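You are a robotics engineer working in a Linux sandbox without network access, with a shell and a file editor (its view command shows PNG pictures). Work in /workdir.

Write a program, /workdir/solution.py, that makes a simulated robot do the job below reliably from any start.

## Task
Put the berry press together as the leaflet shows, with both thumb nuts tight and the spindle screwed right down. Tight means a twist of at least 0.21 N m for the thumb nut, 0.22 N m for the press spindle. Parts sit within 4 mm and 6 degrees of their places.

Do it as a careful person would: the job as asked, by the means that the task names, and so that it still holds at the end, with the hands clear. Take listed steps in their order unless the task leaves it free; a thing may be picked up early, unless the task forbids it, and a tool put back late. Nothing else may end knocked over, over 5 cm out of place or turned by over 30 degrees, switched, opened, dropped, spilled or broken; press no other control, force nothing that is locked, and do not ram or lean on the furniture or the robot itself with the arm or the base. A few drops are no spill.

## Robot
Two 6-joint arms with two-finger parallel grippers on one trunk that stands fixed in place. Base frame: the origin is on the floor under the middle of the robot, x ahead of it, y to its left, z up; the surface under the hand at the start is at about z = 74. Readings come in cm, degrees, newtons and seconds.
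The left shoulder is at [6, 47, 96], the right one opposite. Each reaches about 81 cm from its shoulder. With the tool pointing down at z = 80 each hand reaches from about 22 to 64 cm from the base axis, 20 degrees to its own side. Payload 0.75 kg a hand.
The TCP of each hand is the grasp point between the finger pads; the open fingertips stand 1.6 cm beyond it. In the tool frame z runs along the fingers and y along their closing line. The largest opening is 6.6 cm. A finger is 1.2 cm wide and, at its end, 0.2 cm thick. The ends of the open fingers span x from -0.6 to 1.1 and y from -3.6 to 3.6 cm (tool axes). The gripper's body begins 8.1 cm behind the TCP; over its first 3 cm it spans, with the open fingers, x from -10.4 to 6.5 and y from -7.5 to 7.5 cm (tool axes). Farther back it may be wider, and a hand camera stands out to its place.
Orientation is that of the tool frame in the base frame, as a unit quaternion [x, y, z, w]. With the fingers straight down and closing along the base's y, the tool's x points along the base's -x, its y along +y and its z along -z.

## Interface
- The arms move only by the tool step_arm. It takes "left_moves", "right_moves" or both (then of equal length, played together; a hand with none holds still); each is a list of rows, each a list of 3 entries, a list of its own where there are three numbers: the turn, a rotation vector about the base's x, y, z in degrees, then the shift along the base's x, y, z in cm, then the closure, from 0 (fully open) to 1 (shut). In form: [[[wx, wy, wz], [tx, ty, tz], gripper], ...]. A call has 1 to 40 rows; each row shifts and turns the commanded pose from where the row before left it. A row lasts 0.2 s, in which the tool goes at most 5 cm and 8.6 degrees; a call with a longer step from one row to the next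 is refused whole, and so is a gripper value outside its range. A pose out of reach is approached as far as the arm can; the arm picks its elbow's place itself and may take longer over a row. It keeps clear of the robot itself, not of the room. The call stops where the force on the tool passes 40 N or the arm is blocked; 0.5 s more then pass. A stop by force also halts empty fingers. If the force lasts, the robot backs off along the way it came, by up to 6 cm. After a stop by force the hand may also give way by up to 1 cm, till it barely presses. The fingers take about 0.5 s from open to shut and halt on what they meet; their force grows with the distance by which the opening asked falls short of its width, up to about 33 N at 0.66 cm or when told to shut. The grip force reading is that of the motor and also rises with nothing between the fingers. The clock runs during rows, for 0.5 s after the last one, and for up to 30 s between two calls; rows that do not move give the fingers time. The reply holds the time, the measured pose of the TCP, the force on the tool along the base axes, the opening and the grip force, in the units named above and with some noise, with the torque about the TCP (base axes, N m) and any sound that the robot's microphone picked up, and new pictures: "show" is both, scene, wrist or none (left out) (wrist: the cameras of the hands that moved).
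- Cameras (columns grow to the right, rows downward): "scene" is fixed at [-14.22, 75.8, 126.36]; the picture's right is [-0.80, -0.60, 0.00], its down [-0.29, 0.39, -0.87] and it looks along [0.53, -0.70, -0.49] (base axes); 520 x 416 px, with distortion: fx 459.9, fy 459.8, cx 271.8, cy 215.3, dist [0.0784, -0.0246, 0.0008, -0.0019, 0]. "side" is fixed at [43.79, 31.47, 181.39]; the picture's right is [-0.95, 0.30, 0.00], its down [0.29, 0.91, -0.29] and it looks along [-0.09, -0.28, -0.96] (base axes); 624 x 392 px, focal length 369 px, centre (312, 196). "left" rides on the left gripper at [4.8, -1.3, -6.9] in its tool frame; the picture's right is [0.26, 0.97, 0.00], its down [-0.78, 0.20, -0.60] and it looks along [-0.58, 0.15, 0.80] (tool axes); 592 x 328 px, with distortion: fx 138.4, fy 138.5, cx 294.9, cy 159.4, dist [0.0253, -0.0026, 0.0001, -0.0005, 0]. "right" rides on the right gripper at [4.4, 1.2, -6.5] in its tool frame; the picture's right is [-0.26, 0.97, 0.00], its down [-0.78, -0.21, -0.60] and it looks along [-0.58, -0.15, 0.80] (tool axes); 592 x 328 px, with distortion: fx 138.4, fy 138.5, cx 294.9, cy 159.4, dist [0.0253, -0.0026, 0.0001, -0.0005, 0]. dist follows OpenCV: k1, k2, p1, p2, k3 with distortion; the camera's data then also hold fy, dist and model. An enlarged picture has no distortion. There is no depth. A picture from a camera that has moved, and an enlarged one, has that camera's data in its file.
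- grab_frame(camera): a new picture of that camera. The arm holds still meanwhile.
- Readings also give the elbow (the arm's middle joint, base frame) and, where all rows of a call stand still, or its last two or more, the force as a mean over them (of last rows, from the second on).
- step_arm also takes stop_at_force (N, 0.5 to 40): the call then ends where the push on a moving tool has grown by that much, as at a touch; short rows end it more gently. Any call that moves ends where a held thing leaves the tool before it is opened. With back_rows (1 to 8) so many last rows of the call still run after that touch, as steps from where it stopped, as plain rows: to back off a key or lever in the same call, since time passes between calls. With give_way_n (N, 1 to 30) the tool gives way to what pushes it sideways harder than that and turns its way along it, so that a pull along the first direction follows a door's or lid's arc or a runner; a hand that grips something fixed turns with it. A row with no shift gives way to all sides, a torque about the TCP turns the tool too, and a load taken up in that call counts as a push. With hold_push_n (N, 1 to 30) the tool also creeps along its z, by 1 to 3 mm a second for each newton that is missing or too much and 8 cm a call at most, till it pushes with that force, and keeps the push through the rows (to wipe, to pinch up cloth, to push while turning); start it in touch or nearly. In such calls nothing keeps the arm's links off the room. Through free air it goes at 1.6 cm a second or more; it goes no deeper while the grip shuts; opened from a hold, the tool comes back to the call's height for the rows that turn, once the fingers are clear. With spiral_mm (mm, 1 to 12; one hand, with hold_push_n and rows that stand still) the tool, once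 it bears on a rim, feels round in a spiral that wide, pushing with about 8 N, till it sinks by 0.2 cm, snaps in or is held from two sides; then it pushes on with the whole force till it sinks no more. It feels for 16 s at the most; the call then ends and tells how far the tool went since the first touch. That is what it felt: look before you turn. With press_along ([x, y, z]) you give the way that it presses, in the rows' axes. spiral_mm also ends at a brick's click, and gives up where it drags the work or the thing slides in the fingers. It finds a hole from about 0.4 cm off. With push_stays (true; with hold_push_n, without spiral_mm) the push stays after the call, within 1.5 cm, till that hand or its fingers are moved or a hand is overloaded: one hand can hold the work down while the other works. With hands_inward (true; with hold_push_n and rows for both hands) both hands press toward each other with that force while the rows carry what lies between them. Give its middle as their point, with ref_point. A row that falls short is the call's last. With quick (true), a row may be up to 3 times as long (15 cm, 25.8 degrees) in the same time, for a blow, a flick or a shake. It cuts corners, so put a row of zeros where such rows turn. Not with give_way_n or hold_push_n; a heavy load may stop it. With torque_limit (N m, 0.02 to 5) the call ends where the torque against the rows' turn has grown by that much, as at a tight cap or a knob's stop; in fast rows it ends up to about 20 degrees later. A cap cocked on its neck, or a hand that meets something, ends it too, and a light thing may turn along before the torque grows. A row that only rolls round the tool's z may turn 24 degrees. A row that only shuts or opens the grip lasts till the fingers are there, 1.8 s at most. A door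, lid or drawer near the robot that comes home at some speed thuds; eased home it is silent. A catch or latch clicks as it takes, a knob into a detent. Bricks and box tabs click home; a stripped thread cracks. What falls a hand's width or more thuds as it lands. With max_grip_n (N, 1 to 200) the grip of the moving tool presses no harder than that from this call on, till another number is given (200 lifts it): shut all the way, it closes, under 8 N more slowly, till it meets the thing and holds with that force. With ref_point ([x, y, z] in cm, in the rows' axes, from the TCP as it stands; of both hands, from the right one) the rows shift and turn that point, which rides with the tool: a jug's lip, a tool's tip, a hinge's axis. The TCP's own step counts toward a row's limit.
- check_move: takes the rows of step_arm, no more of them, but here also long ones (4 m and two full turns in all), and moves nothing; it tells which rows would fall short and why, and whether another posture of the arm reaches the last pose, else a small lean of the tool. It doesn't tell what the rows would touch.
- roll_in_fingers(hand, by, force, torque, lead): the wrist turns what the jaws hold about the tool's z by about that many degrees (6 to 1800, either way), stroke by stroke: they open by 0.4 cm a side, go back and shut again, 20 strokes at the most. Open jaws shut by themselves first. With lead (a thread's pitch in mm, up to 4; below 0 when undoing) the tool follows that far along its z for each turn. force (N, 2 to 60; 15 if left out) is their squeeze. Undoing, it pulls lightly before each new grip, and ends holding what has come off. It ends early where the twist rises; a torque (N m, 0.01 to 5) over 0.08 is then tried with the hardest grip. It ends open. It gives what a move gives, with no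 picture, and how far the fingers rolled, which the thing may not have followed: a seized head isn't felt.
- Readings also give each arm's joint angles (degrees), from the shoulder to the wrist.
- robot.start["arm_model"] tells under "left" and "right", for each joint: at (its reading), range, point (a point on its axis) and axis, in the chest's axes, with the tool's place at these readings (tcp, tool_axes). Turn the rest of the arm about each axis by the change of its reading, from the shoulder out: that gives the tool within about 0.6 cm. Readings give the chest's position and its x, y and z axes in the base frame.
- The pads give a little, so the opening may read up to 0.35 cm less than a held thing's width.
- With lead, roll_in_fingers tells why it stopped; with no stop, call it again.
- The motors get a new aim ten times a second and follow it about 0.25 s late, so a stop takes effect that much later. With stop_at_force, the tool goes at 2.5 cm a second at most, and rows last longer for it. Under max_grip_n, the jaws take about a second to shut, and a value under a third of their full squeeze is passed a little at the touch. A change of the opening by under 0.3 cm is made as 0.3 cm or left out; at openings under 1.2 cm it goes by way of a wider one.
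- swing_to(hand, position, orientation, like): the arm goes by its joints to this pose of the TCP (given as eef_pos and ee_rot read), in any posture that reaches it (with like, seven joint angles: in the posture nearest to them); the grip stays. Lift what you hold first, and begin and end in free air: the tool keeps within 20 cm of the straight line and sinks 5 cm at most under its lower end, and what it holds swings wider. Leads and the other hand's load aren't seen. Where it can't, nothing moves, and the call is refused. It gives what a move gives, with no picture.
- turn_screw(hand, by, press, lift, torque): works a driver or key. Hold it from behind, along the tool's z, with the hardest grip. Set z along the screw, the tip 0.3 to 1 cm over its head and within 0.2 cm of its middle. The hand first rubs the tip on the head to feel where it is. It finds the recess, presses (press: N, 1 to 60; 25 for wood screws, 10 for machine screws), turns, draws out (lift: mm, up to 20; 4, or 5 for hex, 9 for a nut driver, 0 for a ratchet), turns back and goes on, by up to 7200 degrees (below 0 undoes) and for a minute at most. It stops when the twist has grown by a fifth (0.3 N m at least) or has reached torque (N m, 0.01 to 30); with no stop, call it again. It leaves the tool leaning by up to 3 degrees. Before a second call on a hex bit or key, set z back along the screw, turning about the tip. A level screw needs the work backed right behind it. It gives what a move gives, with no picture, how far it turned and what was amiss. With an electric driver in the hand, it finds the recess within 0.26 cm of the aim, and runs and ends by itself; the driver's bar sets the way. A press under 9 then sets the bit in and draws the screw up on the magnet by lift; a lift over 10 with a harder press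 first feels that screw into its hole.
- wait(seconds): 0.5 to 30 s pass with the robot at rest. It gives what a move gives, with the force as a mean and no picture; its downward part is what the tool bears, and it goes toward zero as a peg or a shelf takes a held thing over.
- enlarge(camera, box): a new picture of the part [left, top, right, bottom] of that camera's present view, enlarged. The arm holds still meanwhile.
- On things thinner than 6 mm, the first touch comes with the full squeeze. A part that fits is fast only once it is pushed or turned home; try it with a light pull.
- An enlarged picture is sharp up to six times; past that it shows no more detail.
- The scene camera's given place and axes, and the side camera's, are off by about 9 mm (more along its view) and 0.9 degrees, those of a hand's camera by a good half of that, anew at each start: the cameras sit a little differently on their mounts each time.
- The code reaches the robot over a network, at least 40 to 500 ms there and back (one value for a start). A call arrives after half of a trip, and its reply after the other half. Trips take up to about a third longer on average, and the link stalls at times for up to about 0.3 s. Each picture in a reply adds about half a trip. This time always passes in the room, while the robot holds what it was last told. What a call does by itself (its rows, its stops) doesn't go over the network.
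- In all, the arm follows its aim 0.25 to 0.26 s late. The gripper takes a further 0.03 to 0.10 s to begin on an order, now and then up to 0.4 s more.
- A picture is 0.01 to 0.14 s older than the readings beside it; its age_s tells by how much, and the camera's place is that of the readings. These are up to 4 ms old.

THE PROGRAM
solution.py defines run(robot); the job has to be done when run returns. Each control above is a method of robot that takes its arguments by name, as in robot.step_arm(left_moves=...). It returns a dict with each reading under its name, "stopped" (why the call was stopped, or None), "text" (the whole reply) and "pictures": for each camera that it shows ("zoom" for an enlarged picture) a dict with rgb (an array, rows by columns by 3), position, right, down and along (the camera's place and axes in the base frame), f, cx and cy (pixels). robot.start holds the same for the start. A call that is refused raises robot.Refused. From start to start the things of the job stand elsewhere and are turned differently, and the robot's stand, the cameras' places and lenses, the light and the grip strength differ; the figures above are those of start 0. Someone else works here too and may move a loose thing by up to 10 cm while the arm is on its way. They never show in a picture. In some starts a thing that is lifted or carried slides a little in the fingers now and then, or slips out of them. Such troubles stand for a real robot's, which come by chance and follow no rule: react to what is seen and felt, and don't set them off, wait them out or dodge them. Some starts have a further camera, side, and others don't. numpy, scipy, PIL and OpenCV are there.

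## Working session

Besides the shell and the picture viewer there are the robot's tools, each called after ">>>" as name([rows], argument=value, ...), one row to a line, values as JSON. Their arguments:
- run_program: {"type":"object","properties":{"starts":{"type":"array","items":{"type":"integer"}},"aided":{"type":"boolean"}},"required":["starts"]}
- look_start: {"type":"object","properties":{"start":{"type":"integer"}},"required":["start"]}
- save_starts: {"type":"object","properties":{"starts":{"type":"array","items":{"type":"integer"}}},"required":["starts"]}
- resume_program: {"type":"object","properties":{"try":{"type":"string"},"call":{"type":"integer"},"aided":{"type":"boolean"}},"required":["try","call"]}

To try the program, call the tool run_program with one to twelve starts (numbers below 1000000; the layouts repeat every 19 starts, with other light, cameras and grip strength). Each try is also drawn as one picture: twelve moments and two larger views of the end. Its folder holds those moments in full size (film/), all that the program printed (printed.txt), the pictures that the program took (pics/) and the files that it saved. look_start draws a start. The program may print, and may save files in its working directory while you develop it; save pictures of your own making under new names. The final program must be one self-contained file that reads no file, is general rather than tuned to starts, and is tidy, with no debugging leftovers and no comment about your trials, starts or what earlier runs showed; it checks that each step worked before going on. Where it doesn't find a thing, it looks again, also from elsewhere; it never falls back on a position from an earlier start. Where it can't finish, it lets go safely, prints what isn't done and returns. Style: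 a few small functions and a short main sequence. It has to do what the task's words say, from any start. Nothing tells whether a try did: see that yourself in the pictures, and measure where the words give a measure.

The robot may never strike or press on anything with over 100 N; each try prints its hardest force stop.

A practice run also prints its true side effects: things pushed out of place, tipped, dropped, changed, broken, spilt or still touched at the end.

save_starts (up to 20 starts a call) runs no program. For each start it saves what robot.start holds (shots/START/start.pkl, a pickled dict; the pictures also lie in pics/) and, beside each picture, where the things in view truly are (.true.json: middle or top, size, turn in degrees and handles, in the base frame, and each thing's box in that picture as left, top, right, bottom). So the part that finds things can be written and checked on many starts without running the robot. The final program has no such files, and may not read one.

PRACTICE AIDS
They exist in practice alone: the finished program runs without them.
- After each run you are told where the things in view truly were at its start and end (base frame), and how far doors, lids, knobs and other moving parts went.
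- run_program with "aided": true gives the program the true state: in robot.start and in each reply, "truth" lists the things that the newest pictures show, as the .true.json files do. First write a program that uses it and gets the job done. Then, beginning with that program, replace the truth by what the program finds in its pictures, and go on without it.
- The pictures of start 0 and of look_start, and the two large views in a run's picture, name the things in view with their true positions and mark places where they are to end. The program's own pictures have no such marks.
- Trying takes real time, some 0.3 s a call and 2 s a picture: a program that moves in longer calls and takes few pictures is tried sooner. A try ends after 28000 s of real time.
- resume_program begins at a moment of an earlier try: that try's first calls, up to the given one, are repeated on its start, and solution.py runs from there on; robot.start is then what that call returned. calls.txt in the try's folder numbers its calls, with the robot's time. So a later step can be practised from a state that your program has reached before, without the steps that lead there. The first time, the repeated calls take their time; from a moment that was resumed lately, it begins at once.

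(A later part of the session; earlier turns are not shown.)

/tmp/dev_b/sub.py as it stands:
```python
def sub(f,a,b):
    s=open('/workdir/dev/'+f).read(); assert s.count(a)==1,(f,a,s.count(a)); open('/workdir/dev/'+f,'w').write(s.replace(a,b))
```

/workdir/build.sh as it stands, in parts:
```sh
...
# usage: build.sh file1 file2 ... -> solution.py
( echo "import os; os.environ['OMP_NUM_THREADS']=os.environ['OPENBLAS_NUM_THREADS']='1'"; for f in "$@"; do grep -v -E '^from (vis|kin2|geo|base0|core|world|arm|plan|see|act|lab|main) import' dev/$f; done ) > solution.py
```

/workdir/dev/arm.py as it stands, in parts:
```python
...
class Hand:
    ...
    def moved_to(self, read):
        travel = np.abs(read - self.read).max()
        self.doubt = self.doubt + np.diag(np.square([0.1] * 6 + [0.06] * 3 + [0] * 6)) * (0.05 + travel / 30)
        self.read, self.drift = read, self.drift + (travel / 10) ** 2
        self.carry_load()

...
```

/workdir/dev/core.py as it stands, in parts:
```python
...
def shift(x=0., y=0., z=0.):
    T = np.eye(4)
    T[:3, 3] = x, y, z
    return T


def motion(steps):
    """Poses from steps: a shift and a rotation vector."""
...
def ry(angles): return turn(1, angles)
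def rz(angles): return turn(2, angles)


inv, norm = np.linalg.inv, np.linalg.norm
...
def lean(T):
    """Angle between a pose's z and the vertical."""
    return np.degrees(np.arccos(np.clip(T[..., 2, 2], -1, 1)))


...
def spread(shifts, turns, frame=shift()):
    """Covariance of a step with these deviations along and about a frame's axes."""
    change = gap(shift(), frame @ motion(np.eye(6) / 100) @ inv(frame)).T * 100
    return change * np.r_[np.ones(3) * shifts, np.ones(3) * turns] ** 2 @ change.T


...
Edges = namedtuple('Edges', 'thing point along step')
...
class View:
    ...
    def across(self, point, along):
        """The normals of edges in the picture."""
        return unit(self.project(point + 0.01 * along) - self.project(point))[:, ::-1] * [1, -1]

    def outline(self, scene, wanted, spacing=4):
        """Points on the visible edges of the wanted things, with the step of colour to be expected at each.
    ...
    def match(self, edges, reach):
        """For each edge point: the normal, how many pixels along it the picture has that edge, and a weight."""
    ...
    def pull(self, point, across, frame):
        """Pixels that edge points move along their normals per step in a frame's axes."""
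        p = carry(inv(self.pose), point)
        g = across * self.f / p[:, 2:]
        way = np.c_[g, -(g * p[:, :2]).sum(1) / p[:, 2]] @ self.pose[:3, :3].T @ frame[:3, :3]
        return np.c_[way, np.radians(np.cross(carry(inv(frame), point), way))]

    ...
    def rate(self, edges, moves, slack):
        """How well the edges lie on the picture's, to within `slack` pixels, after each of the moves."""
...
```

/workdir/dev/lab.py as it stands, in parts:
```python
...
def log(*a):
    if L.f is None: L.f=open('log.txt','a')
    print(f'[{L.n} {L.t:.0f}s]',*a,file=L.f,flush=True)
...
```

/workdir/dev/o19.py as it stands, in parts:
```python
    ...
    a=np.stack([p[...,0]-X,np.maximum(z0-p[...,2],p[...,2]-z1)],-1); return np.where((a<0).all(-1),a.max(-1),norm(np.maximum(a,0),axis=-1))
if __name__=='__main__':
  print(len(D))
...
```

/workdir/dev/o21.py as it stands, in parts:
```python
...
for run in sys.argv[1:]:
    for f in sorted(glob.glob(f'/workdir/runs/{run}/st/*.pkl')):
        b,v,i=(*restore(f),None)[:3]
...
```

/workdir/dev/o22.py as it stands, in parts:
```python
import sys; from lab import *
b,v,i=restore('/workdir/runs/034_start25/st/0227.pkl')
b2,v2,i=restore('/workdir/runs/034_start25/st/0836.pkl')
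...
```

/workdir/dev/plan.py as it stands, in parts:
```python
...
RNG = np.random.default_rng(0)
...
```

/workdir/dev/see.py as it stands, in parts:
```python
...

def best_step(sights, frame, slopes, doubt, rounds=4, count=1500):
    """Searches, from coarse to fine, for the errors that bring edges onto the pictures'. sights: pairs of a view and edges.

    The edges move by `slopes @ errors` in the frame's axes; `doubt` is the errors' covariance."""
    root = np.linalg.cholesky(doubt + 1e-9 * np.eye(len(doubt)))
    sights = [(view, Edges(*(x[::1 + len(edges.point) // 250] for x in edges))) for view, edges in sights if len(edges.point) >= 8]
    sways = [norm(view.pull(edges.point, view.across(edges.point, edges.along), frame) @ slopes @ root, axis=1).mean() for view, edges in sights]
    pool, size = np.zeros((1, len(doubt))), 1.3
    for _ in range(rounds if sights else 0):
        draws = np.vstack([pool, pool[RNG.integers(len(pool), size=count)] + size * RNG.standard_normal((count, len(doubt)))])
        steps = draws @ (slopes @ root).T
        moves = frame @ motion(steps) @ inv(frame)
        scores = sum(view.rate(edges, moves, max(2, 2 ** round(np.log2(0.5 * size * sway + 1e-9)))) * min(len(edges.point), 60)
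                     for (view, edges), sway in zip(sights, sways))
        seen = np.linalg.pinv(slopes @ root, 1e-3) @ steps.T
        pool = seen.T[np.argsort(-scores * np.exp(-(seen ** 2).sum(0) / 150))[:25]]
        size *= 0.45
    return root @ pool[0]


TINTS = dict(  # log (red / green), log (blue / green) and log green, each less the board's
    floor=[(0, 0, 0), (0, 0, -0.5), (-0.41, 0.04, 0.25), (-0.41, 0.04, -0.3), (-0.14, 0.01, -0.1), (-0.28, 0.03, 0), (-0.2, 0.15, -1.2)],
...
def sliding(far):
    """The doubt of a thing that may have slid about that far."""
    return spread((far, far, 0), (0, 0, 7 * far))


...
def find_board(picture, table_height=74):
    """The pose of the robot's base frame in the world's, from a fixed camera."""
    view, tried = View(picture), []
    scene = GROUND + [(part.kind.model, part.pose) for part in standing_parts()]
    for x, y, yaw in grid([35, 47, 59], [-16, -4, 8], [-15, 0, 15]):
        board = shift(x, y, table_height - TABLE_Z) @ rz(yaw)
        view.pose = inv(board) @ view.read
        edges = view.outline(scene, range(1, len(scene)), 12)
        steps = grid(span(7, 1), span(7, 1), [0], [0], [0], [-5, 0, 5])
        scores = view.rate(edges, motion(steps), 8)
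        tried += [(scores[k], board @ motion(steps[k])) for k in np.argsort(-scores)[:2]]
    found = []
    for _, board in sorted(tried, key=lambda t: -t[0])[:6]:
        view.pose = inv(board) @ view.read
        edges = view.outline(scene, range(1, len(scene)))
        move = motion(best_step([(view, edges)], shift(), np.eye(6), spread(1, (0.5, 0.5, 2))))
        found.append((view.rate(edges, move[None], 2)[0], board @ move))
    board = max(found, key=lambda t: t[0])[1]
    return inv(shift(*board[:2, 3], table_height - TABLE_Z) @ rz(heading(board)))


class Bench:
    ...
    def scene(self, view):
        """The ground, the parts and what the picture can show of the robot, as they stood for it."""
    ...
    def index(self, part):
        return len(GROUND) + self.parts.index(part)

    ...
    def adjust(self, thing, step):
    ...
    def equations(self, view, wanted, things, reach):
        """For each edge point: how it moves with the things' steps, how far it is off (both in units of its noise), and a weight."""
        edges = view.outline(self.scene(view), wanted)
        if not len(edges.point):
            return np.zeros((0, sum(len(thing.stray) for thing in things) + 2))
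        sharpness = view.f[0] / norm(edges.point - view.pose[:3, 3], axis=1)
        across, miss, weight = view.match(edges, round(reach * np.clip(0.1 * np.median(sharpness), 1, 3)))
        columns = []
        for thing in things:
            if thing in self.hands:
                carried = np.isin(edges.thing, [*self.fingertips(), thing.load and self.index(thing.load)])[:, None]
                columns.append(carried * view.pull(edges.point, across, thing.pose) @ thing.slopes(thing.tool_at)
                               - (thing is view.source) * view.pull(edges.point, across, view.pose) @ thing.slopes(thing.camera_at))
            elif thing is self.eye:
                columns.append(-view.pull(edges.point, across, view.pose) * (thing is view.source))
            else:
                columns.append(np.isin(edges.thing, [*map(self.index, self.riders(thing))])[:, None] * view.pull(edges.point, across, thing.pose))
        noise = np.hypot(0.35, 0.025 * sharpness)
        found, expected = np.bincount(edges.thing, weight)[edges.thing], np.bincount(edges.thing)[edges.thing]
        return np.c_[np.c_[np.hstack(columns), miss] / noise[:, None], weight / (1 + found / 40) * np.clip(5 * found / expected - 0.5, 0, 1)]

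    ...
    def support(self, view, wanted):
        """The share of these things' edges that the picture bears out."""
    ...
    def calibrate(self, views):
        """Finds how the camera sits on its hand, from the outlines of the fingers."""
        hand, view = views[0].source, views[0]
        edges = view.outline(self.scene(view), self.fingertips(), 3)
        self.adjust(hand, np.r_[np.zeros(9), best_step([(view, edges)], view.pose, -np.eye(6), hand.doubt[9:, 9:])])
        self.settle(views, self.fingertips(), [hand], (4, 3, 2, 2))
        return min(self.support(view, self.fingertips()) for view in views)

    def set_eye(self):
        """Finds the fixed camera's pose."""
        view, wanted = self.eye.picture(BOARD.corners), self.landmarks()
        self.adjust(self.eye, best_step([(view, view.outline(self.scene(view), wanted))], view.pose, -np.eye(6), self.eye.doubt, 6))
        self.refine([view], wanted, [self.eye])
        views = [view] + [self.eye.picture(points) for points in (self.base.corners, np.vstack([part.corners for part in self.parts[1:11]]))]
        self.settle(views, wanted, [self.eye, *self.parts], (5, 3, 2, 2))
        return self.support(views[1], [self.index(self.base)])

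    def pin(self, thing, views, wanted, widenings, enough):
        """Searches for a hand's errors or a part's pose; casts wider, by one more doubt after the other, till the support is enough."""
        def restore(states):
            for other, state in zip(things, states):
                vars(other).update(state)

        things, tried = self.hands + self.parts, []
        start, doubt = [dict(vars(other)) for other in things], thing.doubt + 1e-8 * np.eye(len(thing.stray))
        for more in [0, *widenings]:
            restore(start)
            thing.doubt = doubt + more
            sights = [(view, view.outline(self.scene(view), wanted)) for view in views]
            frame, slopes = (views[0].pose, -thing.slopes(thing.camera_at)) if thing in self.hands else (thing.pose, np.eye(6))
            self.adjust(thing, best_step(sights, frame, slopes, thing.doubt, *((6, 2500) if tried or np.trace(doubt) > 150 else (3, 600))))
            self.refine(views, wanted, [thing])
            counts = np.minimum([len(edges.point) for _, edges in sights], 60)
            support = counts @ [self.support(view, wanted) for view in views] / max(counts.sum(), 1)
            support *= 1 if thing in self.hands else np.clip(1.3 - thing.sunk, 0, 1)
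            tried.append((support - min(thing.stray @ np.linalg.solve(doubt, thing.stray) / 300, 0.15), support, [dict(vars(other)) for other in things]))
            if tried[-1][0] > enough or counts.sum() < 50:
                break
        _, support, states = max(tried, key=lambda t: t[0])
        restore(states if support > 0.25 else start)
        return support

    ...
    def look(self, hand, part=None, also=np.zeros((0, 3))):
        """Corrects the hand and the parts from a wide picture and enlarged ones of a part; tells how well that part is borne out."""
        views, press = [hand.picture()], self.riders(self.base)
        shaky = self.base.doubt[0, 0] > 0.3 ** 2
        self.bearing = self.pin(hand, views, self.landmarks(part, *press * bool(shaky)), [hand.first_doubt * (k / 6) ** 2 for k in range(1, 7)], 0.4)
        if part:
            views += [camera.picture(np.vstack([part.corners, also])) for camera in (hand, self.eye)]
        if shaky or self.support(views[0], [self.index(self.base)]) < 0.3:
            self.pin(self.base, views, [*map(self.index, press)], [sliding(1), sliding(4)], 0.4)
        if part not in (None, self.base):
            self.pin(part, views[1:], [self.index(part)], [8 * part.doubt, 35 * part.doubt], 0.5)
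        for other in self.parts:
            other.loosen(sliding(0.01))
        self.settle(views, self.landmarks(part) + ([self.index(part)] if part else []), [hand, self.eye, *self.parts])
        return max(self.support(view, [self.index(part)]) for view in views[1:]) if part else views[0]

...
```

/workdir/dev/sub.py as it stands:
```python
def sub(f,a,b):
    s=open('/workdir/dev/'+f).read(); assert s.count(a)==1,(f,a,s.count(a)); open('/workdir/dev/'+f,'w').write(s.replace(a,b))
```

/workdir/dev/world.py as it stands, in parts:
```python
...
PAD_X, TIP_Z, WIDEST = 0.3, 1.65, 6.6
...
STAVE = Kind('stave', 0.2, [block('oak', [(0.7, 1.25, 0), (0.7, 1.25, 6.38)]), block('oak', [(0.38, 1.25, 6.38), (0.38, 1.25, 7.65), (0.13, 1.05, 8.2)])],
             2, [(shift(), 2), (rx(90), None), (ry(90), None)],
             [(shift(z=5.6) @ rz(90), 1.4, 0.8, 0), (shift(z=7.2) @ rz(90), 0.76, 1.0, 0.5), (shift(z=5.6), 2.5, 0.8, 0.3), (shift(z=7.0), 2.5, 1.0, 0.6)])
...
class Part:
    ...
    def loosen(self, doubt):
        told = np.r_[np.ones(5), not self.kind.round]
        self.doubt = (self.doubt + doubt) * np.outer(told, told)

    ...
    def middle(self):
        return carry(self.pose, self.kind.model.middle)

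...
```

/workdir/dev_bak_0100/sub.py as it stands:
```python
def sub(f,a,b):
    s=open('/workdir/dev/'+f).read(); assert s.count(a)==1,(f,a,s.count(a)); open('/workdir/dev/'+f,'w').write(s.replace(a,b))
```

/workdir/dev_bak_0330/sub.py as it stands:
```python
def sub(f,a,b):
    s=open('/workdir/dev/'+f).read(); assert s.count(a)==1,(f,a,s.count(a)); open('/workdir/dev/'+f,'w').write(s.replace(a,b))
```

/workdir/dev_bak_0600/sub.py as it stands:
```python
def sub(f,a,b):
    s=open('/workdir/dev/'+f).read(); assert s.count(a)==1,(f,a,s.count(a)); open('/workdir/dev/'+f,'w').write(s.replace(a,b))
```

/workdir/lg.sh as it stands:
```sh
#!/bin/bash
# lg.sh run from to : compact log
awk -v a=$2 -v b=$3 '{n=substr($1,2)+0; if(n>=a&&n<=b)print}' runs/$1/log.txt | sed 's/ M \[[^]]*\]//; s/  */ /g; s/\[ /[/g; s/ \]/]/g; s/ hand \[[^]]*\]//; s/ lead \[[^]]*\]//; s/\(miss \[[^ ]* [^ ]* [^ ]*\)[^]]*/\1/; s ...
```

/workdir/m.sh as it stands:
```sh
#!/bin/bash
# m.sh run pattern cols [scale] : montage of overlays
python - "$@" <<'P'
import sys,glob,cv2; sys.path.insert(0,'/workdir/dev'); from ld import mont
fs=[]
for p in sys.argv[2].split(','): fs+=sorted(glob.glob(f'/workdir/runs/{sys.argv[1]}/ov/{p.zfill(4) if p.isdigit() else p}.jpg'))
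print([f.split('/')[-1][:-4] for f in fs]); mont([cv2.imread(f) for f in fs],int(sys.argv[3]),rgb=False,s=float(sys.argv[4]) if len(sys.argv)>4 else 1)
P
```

View /tmp/a.png

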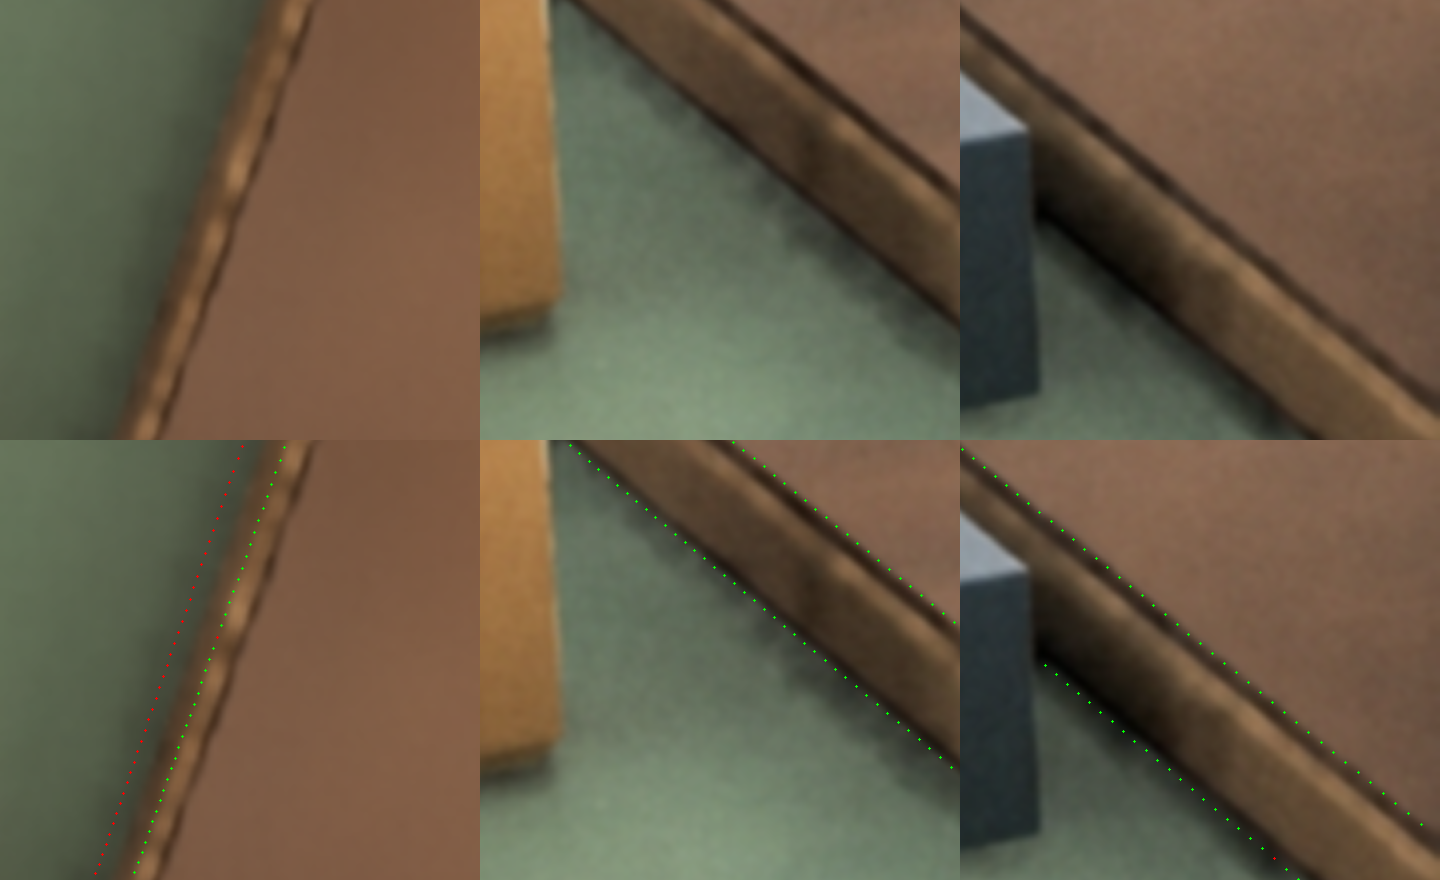

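```bash
cd /workdir/dev; cat > o23.py <<'E'
import os; os.environ['OMP_NUM_THREADS']=os.environ['OPENBLAS_NUM_THREADS']='1'
import sys,glob,re; from lab import *
cv2.setNumThreads(1)
def truths(run):
    out={}
    for line in open(f'/workdir/runs/{run}/log.txt'):
        m=re.match(r'\[(\d+) .*look .* at \[(.*?)\] lean.*true-est \[(.*?)\]',line)
        if m: out[int(m[1])]=np.array(m[2].split(),float)+np.array(m[3].split(),float)
    return out
def replay(run,only=None,every=1):
    T=truths(run); files=sorted(glob.glob(f'/workdir/runs/{run}/st/*.pkl')); res=[]
    for k,(f0,f) in enumerate(zip(files,files[1:])):
        n=int(f[-8:-4])
        if n not in T or (only and n not in only) or (not only and k%every): continue
        b,v,i=(*restore(f),None)[:3]
        if not isinstance(i,int) or len(v)<3: continue
        b0=restore(f0)[0]; p=b.parts[i]; hand=v[0].source; h0=b0.hands[b.hands.index(hand)]; old=p.middle-T[n]
        if len(b0.parts)!=len(b.parts): continue
        p0=b0.parts[i]; read=hand.read; hand.errors,hand.doubt,hand.read=h0.errors,h0.doubt,h0.read; post=p.pose
        if hand.load is p:
            if h0.load is p0: hand.hold,p.doubt=h0.hold,p0.doubt
            else: hand.hold,p.doubt=inv(hand.hop.grasp),0; p.loosen(spread((0.15, 0.05, 0.15), (2, 2, 1.5), inv(hand.hold) @ shift(PAD_X, 0, 1)))
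            p.loosen(spread((0.1, 0.02, 0.1), (0.7, 2, 0.5), inv(hand.hold) @ shift(PAD_X, 0, 1)))
        elif h0.load is p0 or norm(p0.middle-p.middle)>3 or p.seat: p.pose=shift(*T[n]-p.middle+RNG.normal(0,.07,3))@p.pose; p.doubt=0; p.loosen(spread((.1,.1,.2),2))
        else: p.pose,p.doubt=p0.pose,p0.doubt; p.loosen(spread(.25,1))
        hand.moved_to(read); hand.moved_to(read); b.base.loosen(sliding(.05))
        q=list(v[:2]); hand.picture=lambda *a:q.pop(0); b.eye.picture=lambda *a:v[2]
        t=time.process_time(); r=b.look(hand,p); t=time.process_time()-t
        s=[b.support(x,[i+3]) for x in v]; e=p.middle-T[n]; res.append((n,norm(old),norm(e),s[1],s[2],t,hand.load is p))
        if only or norm(e)>.3: print(run,n,p.kind.name,'held' if hand.load is p else 'free',old,'->',e,np.round(s,2),flush=True)
    return np.array(res)
if __name__=='__main__':
    exec(os.environ.get('X',''))
    allr=[]
    for a in sys.argv[1:]:
        run,_,ns=a.partition(':'); allr.append(replay('034_start'+run,[int(x) for x in ns.split(',')] if ns else None,int(os.environ.get('EVERY',1))))
    r=np.vstack(allr); print(len(r),'old rms %.3f new rms %.3f median %.3f/%.3f  >.3: %d/%d  support %.3f %.3f  t %.2f'%(np.sqrt((r[:,1]**2).mean()),np.sqrt((r[:,2]**2).mean()),np.median(r[:,1]),np.median(r[:,2]),(r[:,1]>.3).sum(),(r[:,2]>.3).sum(),r[:,3].mean(),r[:,4].mean(),r[:,5].mean()))
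E
python o23.py 25:208,345,424,517,582,836 23:881
```

```text
034_start25 208 stave held [ 0.27  0.9  -0.27] -> [ 0.27  0.9  -0.27] [0.27 0.34 0.73]
034_start25 345 stave held [ 0.22  0.95 -0.24] -> [ 0.23  1.   -0.25] [0.26 0.29 0.65]
034_start25 424 stave held [ 0.22  0.86 -0.22] -> [ 0.23  0.89 -0.23] [0.29 0.32 0.69]
034_start25 517 stave held [ 0.28  0.87 -0.24] -> [ 0.28  0.9  -0.24] [0.32 0.35 0.67]
034_start25 582 stave held [ 0.3   1.02 -0.25] -> [ 0.3   1.01 -0.25] [0.29 0.3  0.74]
034_start25 836 beam free [ 0.65  2.37 -0.83] -> [ 0.31 -0.03 -0.07] [0.7  0.75 0.36]
034_start23 881 nut free [0.01 0.13 0.14] -> [-0.01  0.12  0.13] [0.27 0.38 0.7 ]
7 old rms 1.290 new rms 0.863 median 0.974/0.975  >.3: 6/6  support 0.389 0.648  t 1.13
```

```bash
cd /workdir/dev; (EVERY=2 python o23.py 25 23 > /tmp/base_a.txt 2>&1 &) ; sleep 3; python - <<'E'
from sub import sub
sub('see.py',"noise = np.hypot(0.35, 0.025 * sharpness)","noise = np.hypot(0.35, np.where(edges.thing == 1, 0.3, 0.025) * sharpness)  # the board's edge shows as several lines")
E
EVERY=2 python o23.py 25 23; sleep 5; cat /tmp/base_a.txt
```

```text
034_start25 217 stave held [ 0.28  0.93 -0.24] -> [ 0.3   1.   -0.26] [0.22 0.29 0.73]
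034_start25 341 stave held [ 0.23  0.97 -0.25] -> [ 0.22  0.94 -0.24] [0.23 0.34 0.7 ]
034_start25 350 stave held [ 0.16  0.77 -0.22] -> [ 0.17  0.8  -0.23] [0.25 0.3  0.65]
034_start25 433 stave held [ 0.17  0.66 -0.19] -> [ 0.18  0.68 -0.2 ] [0.27 0.33 0.65]
034_start25 522 stave held [ 0.25  1.04 -0.28] -> [ 0.21  0.92 -0.24] [0.29 0.34 0.67]
034_start25 531 stave held [ 0.19  0.74 -0.25] -> [ 0.21  0.78 -0.26] [0.31 0.37 0.63]
034_start25 591 stave held [ 0.24  0.86 -0.21] -> [ 0.28  0.98 -0.25] [0.25 0.24 0.69]
034_start23 234 stave held [-0.03 -0.05  0.53] -> [-0.03 -0.05  0.52] [0.47 0.68 0.36]
134 old rms 0.398 new rms 0.251 median 0.115/0.100  >.3: 20/8  support 0.665 0.713  t 1.20
034_start25 208 stave held [ 0.27  0.9  -0.27] -> [ 0.27  0.9  -0.27] [0.26 0.34 0.73]
034_start25 217 stave held [ 0.28  0.93 -0.24] -> [ 0.28  0.94 -0.25] [0.23 0.3  0.73]
034_start25 341 stave held [ 0.23  0.97 -0.25] -> [ 0.23  0.96 -0.26] [0.23 0.35 0.68]
034_start25 350 stave held [ 0.16  0.77 -0.22] -> [ 0.16  0.78 -0.22] [0.25 0.3  0.65]
034_start25 361 stave free [ 0.25  0.86 -0.25] -> [ 0.25  0.86 -0.26] [0.18 0.3  0.7 ]
034_start25 424 stave held [ 0.22  0.86 -0.22] -> [ 0.24  0.9  -0.23] [0.28 0.33 0.69]
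034_start25 433 stave held [ 0.17  0.66 -0.19] -> [ 0.17  0.66 -0.19] [0.23 0.32 0.65]
034_start25 444 stave free [ 0.17  0.72 -0.21] -> [ 0.16  0.69 -0.2 ] [0.24 0.37 0.77]
034_start25 522 stave held [ 0.25  1.04 -0.28] -> [ 0.25  1.04 -0.28] [0.29 0.36 0.66]
034_start25 531 stave held [ 0.19  0.74 -0.25] -> [ 0.19  0.74 -0.25] [0.32 0.36 0.64]
034_start25 541 stave free [ 0.17  0.73 -0.21] -> [ 0.17  0.76 -0.22] [0.26 0.32 0.74]
034_start25 582 stave held [ 0.3   1.02 -0.25] -> [ 0.29  0.98 -0.24] [0.28 0.3  0.75]
034_start25 591 stave held [ 0.24  0.86 -0.21] -> [ 0.25  0.88 -0.21] [0.25 0.25 0.7 ]
034_start25 637 hoop free [ 0.24  0.25 -0.21] -> [ 0.24  0.25 -0.21] [0.74 0.76 0.64]
034_start25 758 post held [ 0.07  0.35 -0.06] -> [ 0.07  0.35 -0.06] [0.89 0.9  0.7 ]
034_start25 836 beam free [ 0.65  2.37 -0.83] -> [ 0.09  0.59 -0.22] [0.03 0.01 0.89]
034_start23 234 stave held [-0.03 -0.05  0.53] -> [-0.03 -0.05  0.52] [0.44 0.69 0.37]
134 old rms 0.398 new rms 0.322 median 0.115/0.112  >.3: 20/17  support 0.644 0.717  t 1.21
```

```bash
cd /workdir; ./lg.sh 034_start23 222 245 | cut -c1-230; ./m.sh 034_start23 '230,234' 1
```

```text
[223] look l b.80 q.73 stave [-.11 -.1 . .43 .49 -.05] at [-6.29 5.85 7.78] lean .1 true-est [-.01 .05 -.08] tilt 1 yaw 134.0 base [-3.12 2.92 -.23]
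[224] f 2 miss [.08 -.14 .1] F [.4 .1 -5.8] foot [-6.23 5.73 4.93]
[225] send [-6.75 5.65 11.18] F [6.7 -12.2 -2.9] 1.3
[225] f 1 miss [.02 -.1 .12] F [6.7 -12.2 -2.9] foot [-6.28 6.02 5.05]
[228] look l b.76 q.66 stave [-.04 -.17 .03 -.11 .19 -.04] at [-6.32 5.87 9.18] lean .3 true-est [.02 .03 -.08] tilt 0 yaw 134.0 base [-3.12 2.92 -.22]
[229] f 2 miss [-.04 .03 .04] F [1. -2. 3.1] foot [-6.27 6.2 4.32]
[230] f 3 miss [.01 -.04 .17] F [.3 -1.3 4.4] foot [-6.21 6.13 3.6]
[231] f 2 miss [-.01 .03 .67] F [-1.6 -.6 13.5] foot [-6.24 6.21 3.47]
[234] look l b.82 q.68 stave [-.07 -.18 -.04 -.19 .02 -.29] at [-6.33 6.05 7.53] lean .4 true-est [.03 .05 -.53] tilt 0 yaw 134.0 base [-3.12 2.91 -.22]
[235] f 3 miss [.12 .02 .07] F [.4 .2 -6.2] foot [-6.16 6.04 4.9]
[236] send [-6.72 5.73 11.23] F [-4. 7.8 -1.1] 1.28
[236] f 1 miss [.04 -.03 .1] F [-4. 7.8 -1.1] foot [-6.23 6.06 5.03]
[239] look l b.79 q.67 stave [-.02 -.23 .14 -.3 .01 -.05] at [-6.28 5.88 9.26] lean .8 true-est [-.02 .02 -.06] tilt 1 yaw 135.0 base [-3.12 2.91 -.22]
[240] f 2 miss [-.09 .05 -.01] F [.6 -1.4 3.4] foot [-6.41 6.17 4.27]
[241] send [-6.8 5.81 10.38] F [-4.7 7.2 .2] 1.28
[241] f 1 miss [-.02 .07 -.04] F [-4.7 7.2 .2] foot [-6.35 6.2 4.24]
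[242] f 3 miss [.1 -.01 .25] F [-.1 -.3 6.3] foot [-6.2 6.11 3.68]
[243] f 2 miss [.09 -.1 .77] F [-1.6 -.7 15.5] foot [-6.19 6.01 3.65]
['0234']
```

View /tmp/a.png

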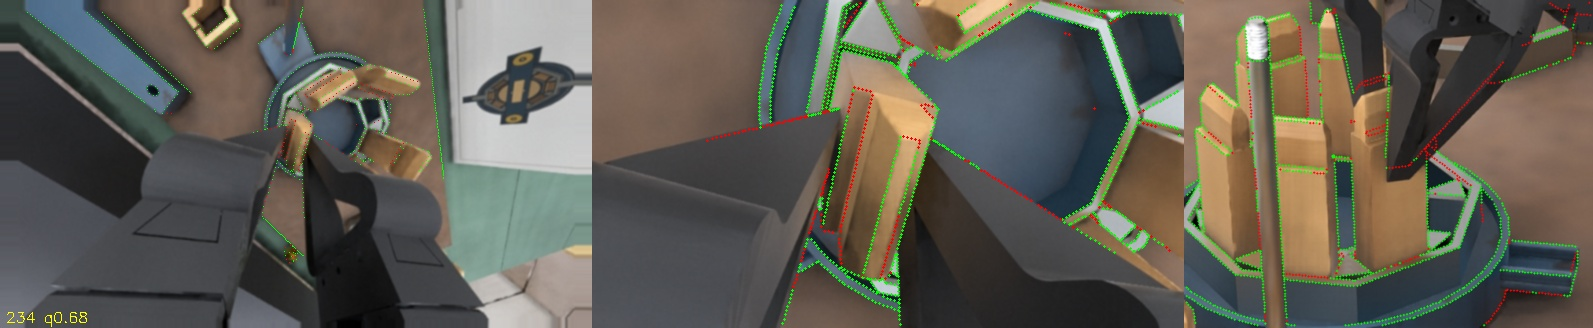

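```bash
cd /workdir/dev; cp see.py /tmp/see_a.py; python - <<'E'
from sub import sub
s=open('see.py').read()
a=s.index('def best_step'); b=s.index('TINTS = dict')
s=s[:a]+'''def best_step(sights, frame, doubt, rounds=4, count=1500):
    """Searches, from coarse to fine, for the errors that bring edges onto the pictures'. `doubt` is the errors' covariance.

    sights: a view, edges, and the slopes by which these move with the errors, in the frame's axes."""
    root = np.linalg.cholesky(doubt + 1e-9 * np.eye(len(doubt)))
    sights = [(view, Edges(*(x[::1 + len(edges.point) // 250] for x in edges)), slopes @ root) for view, edges, slopes in sights if len(edges.point) >= 8]
    sways = [norm(view.pull(edges.point, view.across(edges.point, edges.along), frame) @ slopes, axis=1).mean() for view, edges, slopes in sights]
    pool, size = np.zeros((1, len(doubt))), 1.3
    for _ in range(rounds if sights else 0):
        telling = np.vstack([slopes for _, _, slopes in sights])
        draws = np.vstack([pool, pool[RNG.integers(len(pool), size=count)] + size * RNG.standard_normal((count, len(doubt)))]) @ np.linalg.pinv(telling, 1e-3) @ telling
        scores = sum(view.rate(edges, frame @ motion(draws @ slopes.T) @ inv(frame), max(2, 2 ** round(np.log2(0.5 * size * sway + 1e-9)))) * min(len(edges.point), 60)
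                     for (view, edges, slopes), sway in zip(sights, sways))
        pool = draws[np.argsort(-scores * np.exp(-(draws ** 2).sum(1) / 150))[:25]]
        size *= 0.45
    return root @ pool[0]


'''+s[b:]
open('see.py','w').write(s)
sub('see.py',"best_step([(view, edges)], shift(), np.eye(6), spread(1, (0.5, 0.5, 2)))","best_step([(view, edges, np.eye(6))], shift(), spread(1, (0.5, 0.5, 2)))")
sub('see.py',"best_step([(view, edges)], view.pose, -np.eye(6), hand.doubt[9:, 9:])","best_step([(view, edges, -np.eye(6))], view.pose, hand.doubt[9:, 9:])")
sub('see.py',"best_step([(view, view.outline(self.scene(view), wanted))], view.pose, -np.eye(6), self.eye.doubt, 6)","best_step([(view, view.outline(self.scene(view), wanted), -np.eye(6))], view.pose, self.eye.doubt, 6)")
sub('see.py',"""            frame, slopes = (views[0].pose, -thing.slopes(thing.camera_at)) if thing in self.hands else (thing.pose, np.eye(6))
            self.adjust(thing, best_step(sights, frame, slopes, thing.doubt, *((6, 2500) if tried or np.trace(doubt) > 150 else (3, 600))))
""","""            effort = (6, 2500) if tried or np.trace(doubt) > 150 else (3, 600)
            if thing is hand:
                self.adjust(hand, best_step([(*sights[0], -hand.slopes(hand.camera_at))], views[0].pose, hand.doubt, *effort))
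            else:
                along = np.eye(6)[:, :3] @ (inv(thing.pose) @ hand.base)[:3, :3]
                sloped = [(view, edges, np.c_[np.eye(6), along * (int(hand.load is thing) - int(view.source is hand))]) for view, edges in sights]
                step = best_step(sloped, thing.pose, block_diag(thing.doubt, leeway ** 2 * np.eye(3)), *effort)
                self.adjust(thing, step[:6])
                self.adjust(hand, np.r_[np.zeros(6), step[6:], np.zeros(6)])
""")
sub('see.py',"def pin(self, thing, views, wanted, widenings, enough):","def pin(self, thing, views, wanted, widenings, enough, leeway=0.):")
sub('see.py',"things, tried = self.hands + self.parts, []","things, tried, hand = self.hands + self.parts, [], views[0].source")
sub('see.py',"[8 * part.doubt, 35 * part.doubt], 0.5)","[8 * part.doubt, 35 * part.doubt], 0.5, float(__import__('os').environ.get('LW',.15)))")
E
(LW=0.1 EVERY=2 python o23.py 25 23 > /tmp/b1.txt 2>&1 &) ; LW=0.2 EVERY=2 python o23.py 25 23; sleep 8; cat /tmp/b1.txt
```

```text
034_start25 217 stave held [ 0.28  0.93 -0.24] -> [ 0.3   1.   -0.26] [0.23 0.3  0.73]
034_start25 341 stave held [ 0.23  0.97 -0.25] -> [ 0.24  1.   -0.25] [0.25 0.34 0.68]
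034_start25 350 stave held [ 0.16  0.77 -0.22] -> [ 0.17  0.8  -0.22] [0.25 0.3  0.64]
034_start25 361 stave free [ 0.25  0.86 -0.25] -> [ 0.14  0.53 -0.16] [0.38 0.62 0.7 ]
034_start25 433 stave held [ 0.17  0.66 -0.19] -> [ 0.17  0.67 -0.19] [0.26 0.33 0.65]
034_start25 522 stave held [ 0.25  1.04 -0.28] -> [ 0.22  0.95 -0.26] [0.29 0.35 0.67]
034_start25 531 stave held [ 0.19  0.74 -0.25] -> [ 0.21  0.78 -0.26] [0.32 0.37 0.63]
034_start25 591 stave held [ 0.24  0.86 -0.21] -> [ 0.28  0.99 -0.25] [0.25 0.24 0.69]
034_start23 923 nut free [-0.07  0.34  0.07] -> [-0.18 -0.25 -0.02] [0.35 0.29 0.53]
134 old rms 0.398 new rms 0.254 median 0.115/0.105  >.3: 20/9  support 0.667 0.721  t 1.13
034_start25 217 stave held [ 0.28  0.93 -0.24] -> [ 0.3   1.   -0.26] [0.22 0.29 0.73]
034_start25 341 stave held [ 0.23  0.97 -0.25] -> [ 0.22  0.94 -0.24] [0.23 0.35 0.68]
034_start25 350 stave held [ 0.16  0.77 -0.22] -> [ 0.17  0.8  -0.23] [0.25 0.3  0.64]
034_start25 433 stave held [ 0.17  0.66 -0.19] -> [ 0.17  0.67 -0.19] [0.24 0.32 0.65]
034_start25 522 stave held [ 0.25  1.04 -0.28] -> [ 0.21  0.95 -0.26] [0.3  0.35 0.67]
034_start25 531 stave held [ 0.19  0.74 -0.25] -> [ 0.21  0.78 -0.26] [0.31 0.37 0.63]
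034_start25 591 stave held [ 0.24  0.86 -0.21] -> [ 0.29  1.   -0.25] [0.24 0.24 0.69]
134 old rms 0.398 new rms 0.247 median 0.115/0.104  >.3: 20/7  support 0.669 0.722  t 1.13
```

```bash
cd /workdir/dev; python - <<'E'
from sub import sub
sub('see.py',"""            support = counts @ [self.support(view, wanted) for view in views] / max(counts.sum(), 1)
            support *= 1 if thing in self.hands else np.clip(1.3 - thing.sunk, 0, 1)
""","""            supports = np.array([self.support(view, wanted) for view in views]) * (thing is hand or np.clip(1.3 - thing.sunk, 0, 1))
            support = counts @ supports / max(counts.sum(), 1)
""")
sub('see.py',"if tried[-1][0] > enough or counts.sum() < 50:","if counts.sum() < 50 or tried[-1][0] > enough and (supports > 0.8 * enough)[counts > 40].all():")
E
(LW=0.1 EVERY=2 python o23.py 25 23 > /tmp/b1.txt 2>&1 &) ; LW=0.0001 EVERY=2 python o23.py 25 23; sleep 8; cat /tmp/b1.txt
```

```text
034_start25 217 stave held [ 0.28  0.93 -0.24] -> [ 0.3   0.99 -0.26] [0.23 0.29 0.73]
034_start25 341 stave held [ 0.23  0.97 -0.25] -> [ 0.22  0.94 -0.24] [0.23 0.35 0.69]
034_start25 350 stave held [ 0.16  0.77 -0.22] -> [ 0.17  0.8  -0.23] [0.25 0.3  0.65]
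034_start25 433 stave held [ 0.17  0.66 -0.19] -> [ 0.17  0.67 -0.19] [0.25 0.32 0.65]
034_start25 522 stave held [ 0.25  1.04 -0.28] -> [ 0.21  0.91 -0.24] [0.28 0.34 0.67]
034_start25 531 stave held [ 0.19  0.74 -0.25] -> [ 0.21  0.79 -0.26] [0.31 0.37 0.63]
034_start25 591 stave held [ 0.24  0.86 -0.21] -> [ 0.28  0.99 -0.25] [0.25 0.25 0.69]
034_start23 923 nut free [-0.07  0.34  0.07] -> [-0.19 -0.22 -0.1 ] [0.38 0.3  0.54]
134 old rms 0.398 new rms 0.246 median 0.115/0.100  >.3: 20/8  support 0.663 0.717  t 1.15
034_start25 217 stave held [ 0.28  0.93 -0.24] -> [ 0.3   1.   -0.26] [0.22 0.29 0.73]
034_start25 341 stave held [ 0.23  0.97 -0.25] -> [ 0.21  0.91 -0.23] [0.22 0.35 0.68]
034_start25 350 stave held [ 0.16  0.77 -0.22] -> [ 0.17  0.8  -0.23] [0.25 0.3  0.64]
034_start25 433 stave held [ 0.17  0.66 -0.19] -> [ 0.17  0.66 -0.19] [0.25 0.32 0.65]
034_start25 522 stave held [ 0.25  1.04 -0.28] -> [ 0.22  0.95 -0.26] [0.3  0.36 0.68]
034_start25 531 stave held [ 0.19  0.74 -0.25] -> [ 0.21  0.79 -0.26] [0.31 0.37 0.63]
034_start25 591 stave held [ 0.24  0.86 -0.21] -> [ 0.29  1.01 -0.26] [0.24 0.24 0.69]
134 old rms 0.398 new rms 0.247 median 0.115/0.107  >.3: 20/7  support 0.670 0.722  t 1.12
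```

```bash
cd /workdir/dev; python - <<'E'
from sub import sub
sub('o23.py',"        hand.moved_to(read); hand.moved_to(read);","""        P=float(os.environ.get('P',0)); R=np.random.default_rng(n); u=R.uniform(-1,1,3)*P
        if hand.load is p: pin=shift(PAD_X,0,1); hand.hold=pin@shift(u[0],0,u[1]*.6)@ry(10*u[2])@inv(pin)@hand.hold
        elif not p.seat and p.kind is not STAVE and norm(p.middle[:2]-b.base.middle[:2])>10: p.pose=shift(*p.middle)@shift(u[0],u[1])@rz(10*u[2])@shift(*-p.middle)@p.pose
        hand.moved_to(read); hand.moved_to(read);""")
sub('o23.py',"if only or norm(e)>.3:","if only or norm(e)>.35:")
E
(P=1 LW=0.1 EVERY=2 python o23.py 21 24 > /tmp/b1.txt 2>&1 &) ; P=1 LW=0.0001 EVERY=2 python o23.py 21 24; sleep 12; cat /tmp/b1.txt
```

```text
034_start21 749 beam held [ 0.04 -0.28  0.16] -> [ 0.   -0.46  0.21] [0.85 0.87 0.73]
034_start21 1219 spindle held [-0.01  0.05  0.08] -> [0.06 0.28 0.31] [0.6  0.64 0.25]
034_start21 1239 spindle free [-0.   -0.31  0.3 ] -> [ 0.02 -0.28  0.27] [0.56 0.54 0.64]
156 old rms 0.151 new rms 0.153 median 0.133/0.125  >.3: 3/4  support 0.708 0.712  t 1.13
034_start21 318 stave held [ 0.06 -0.09  0.08] -> [0.16 0.32 0.03] [0.23 0.32 0.73]
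034_start21 749 beam held [ 0.04 -0.28  0.16] -> [ 0.01 -0.44  0.2 ] [0.85 0.86 0.73]
034_start24 696 nut free [ 0.12 -0.03  0.08] -> [ 0.14 -0.4  -0.1 ] [0.35 0.58 0.55]
156 old rms 0.151 new rms 0.157 median 0.133/0.129  >.3: 3/6  support 0.704 0.716  t 1.13
```

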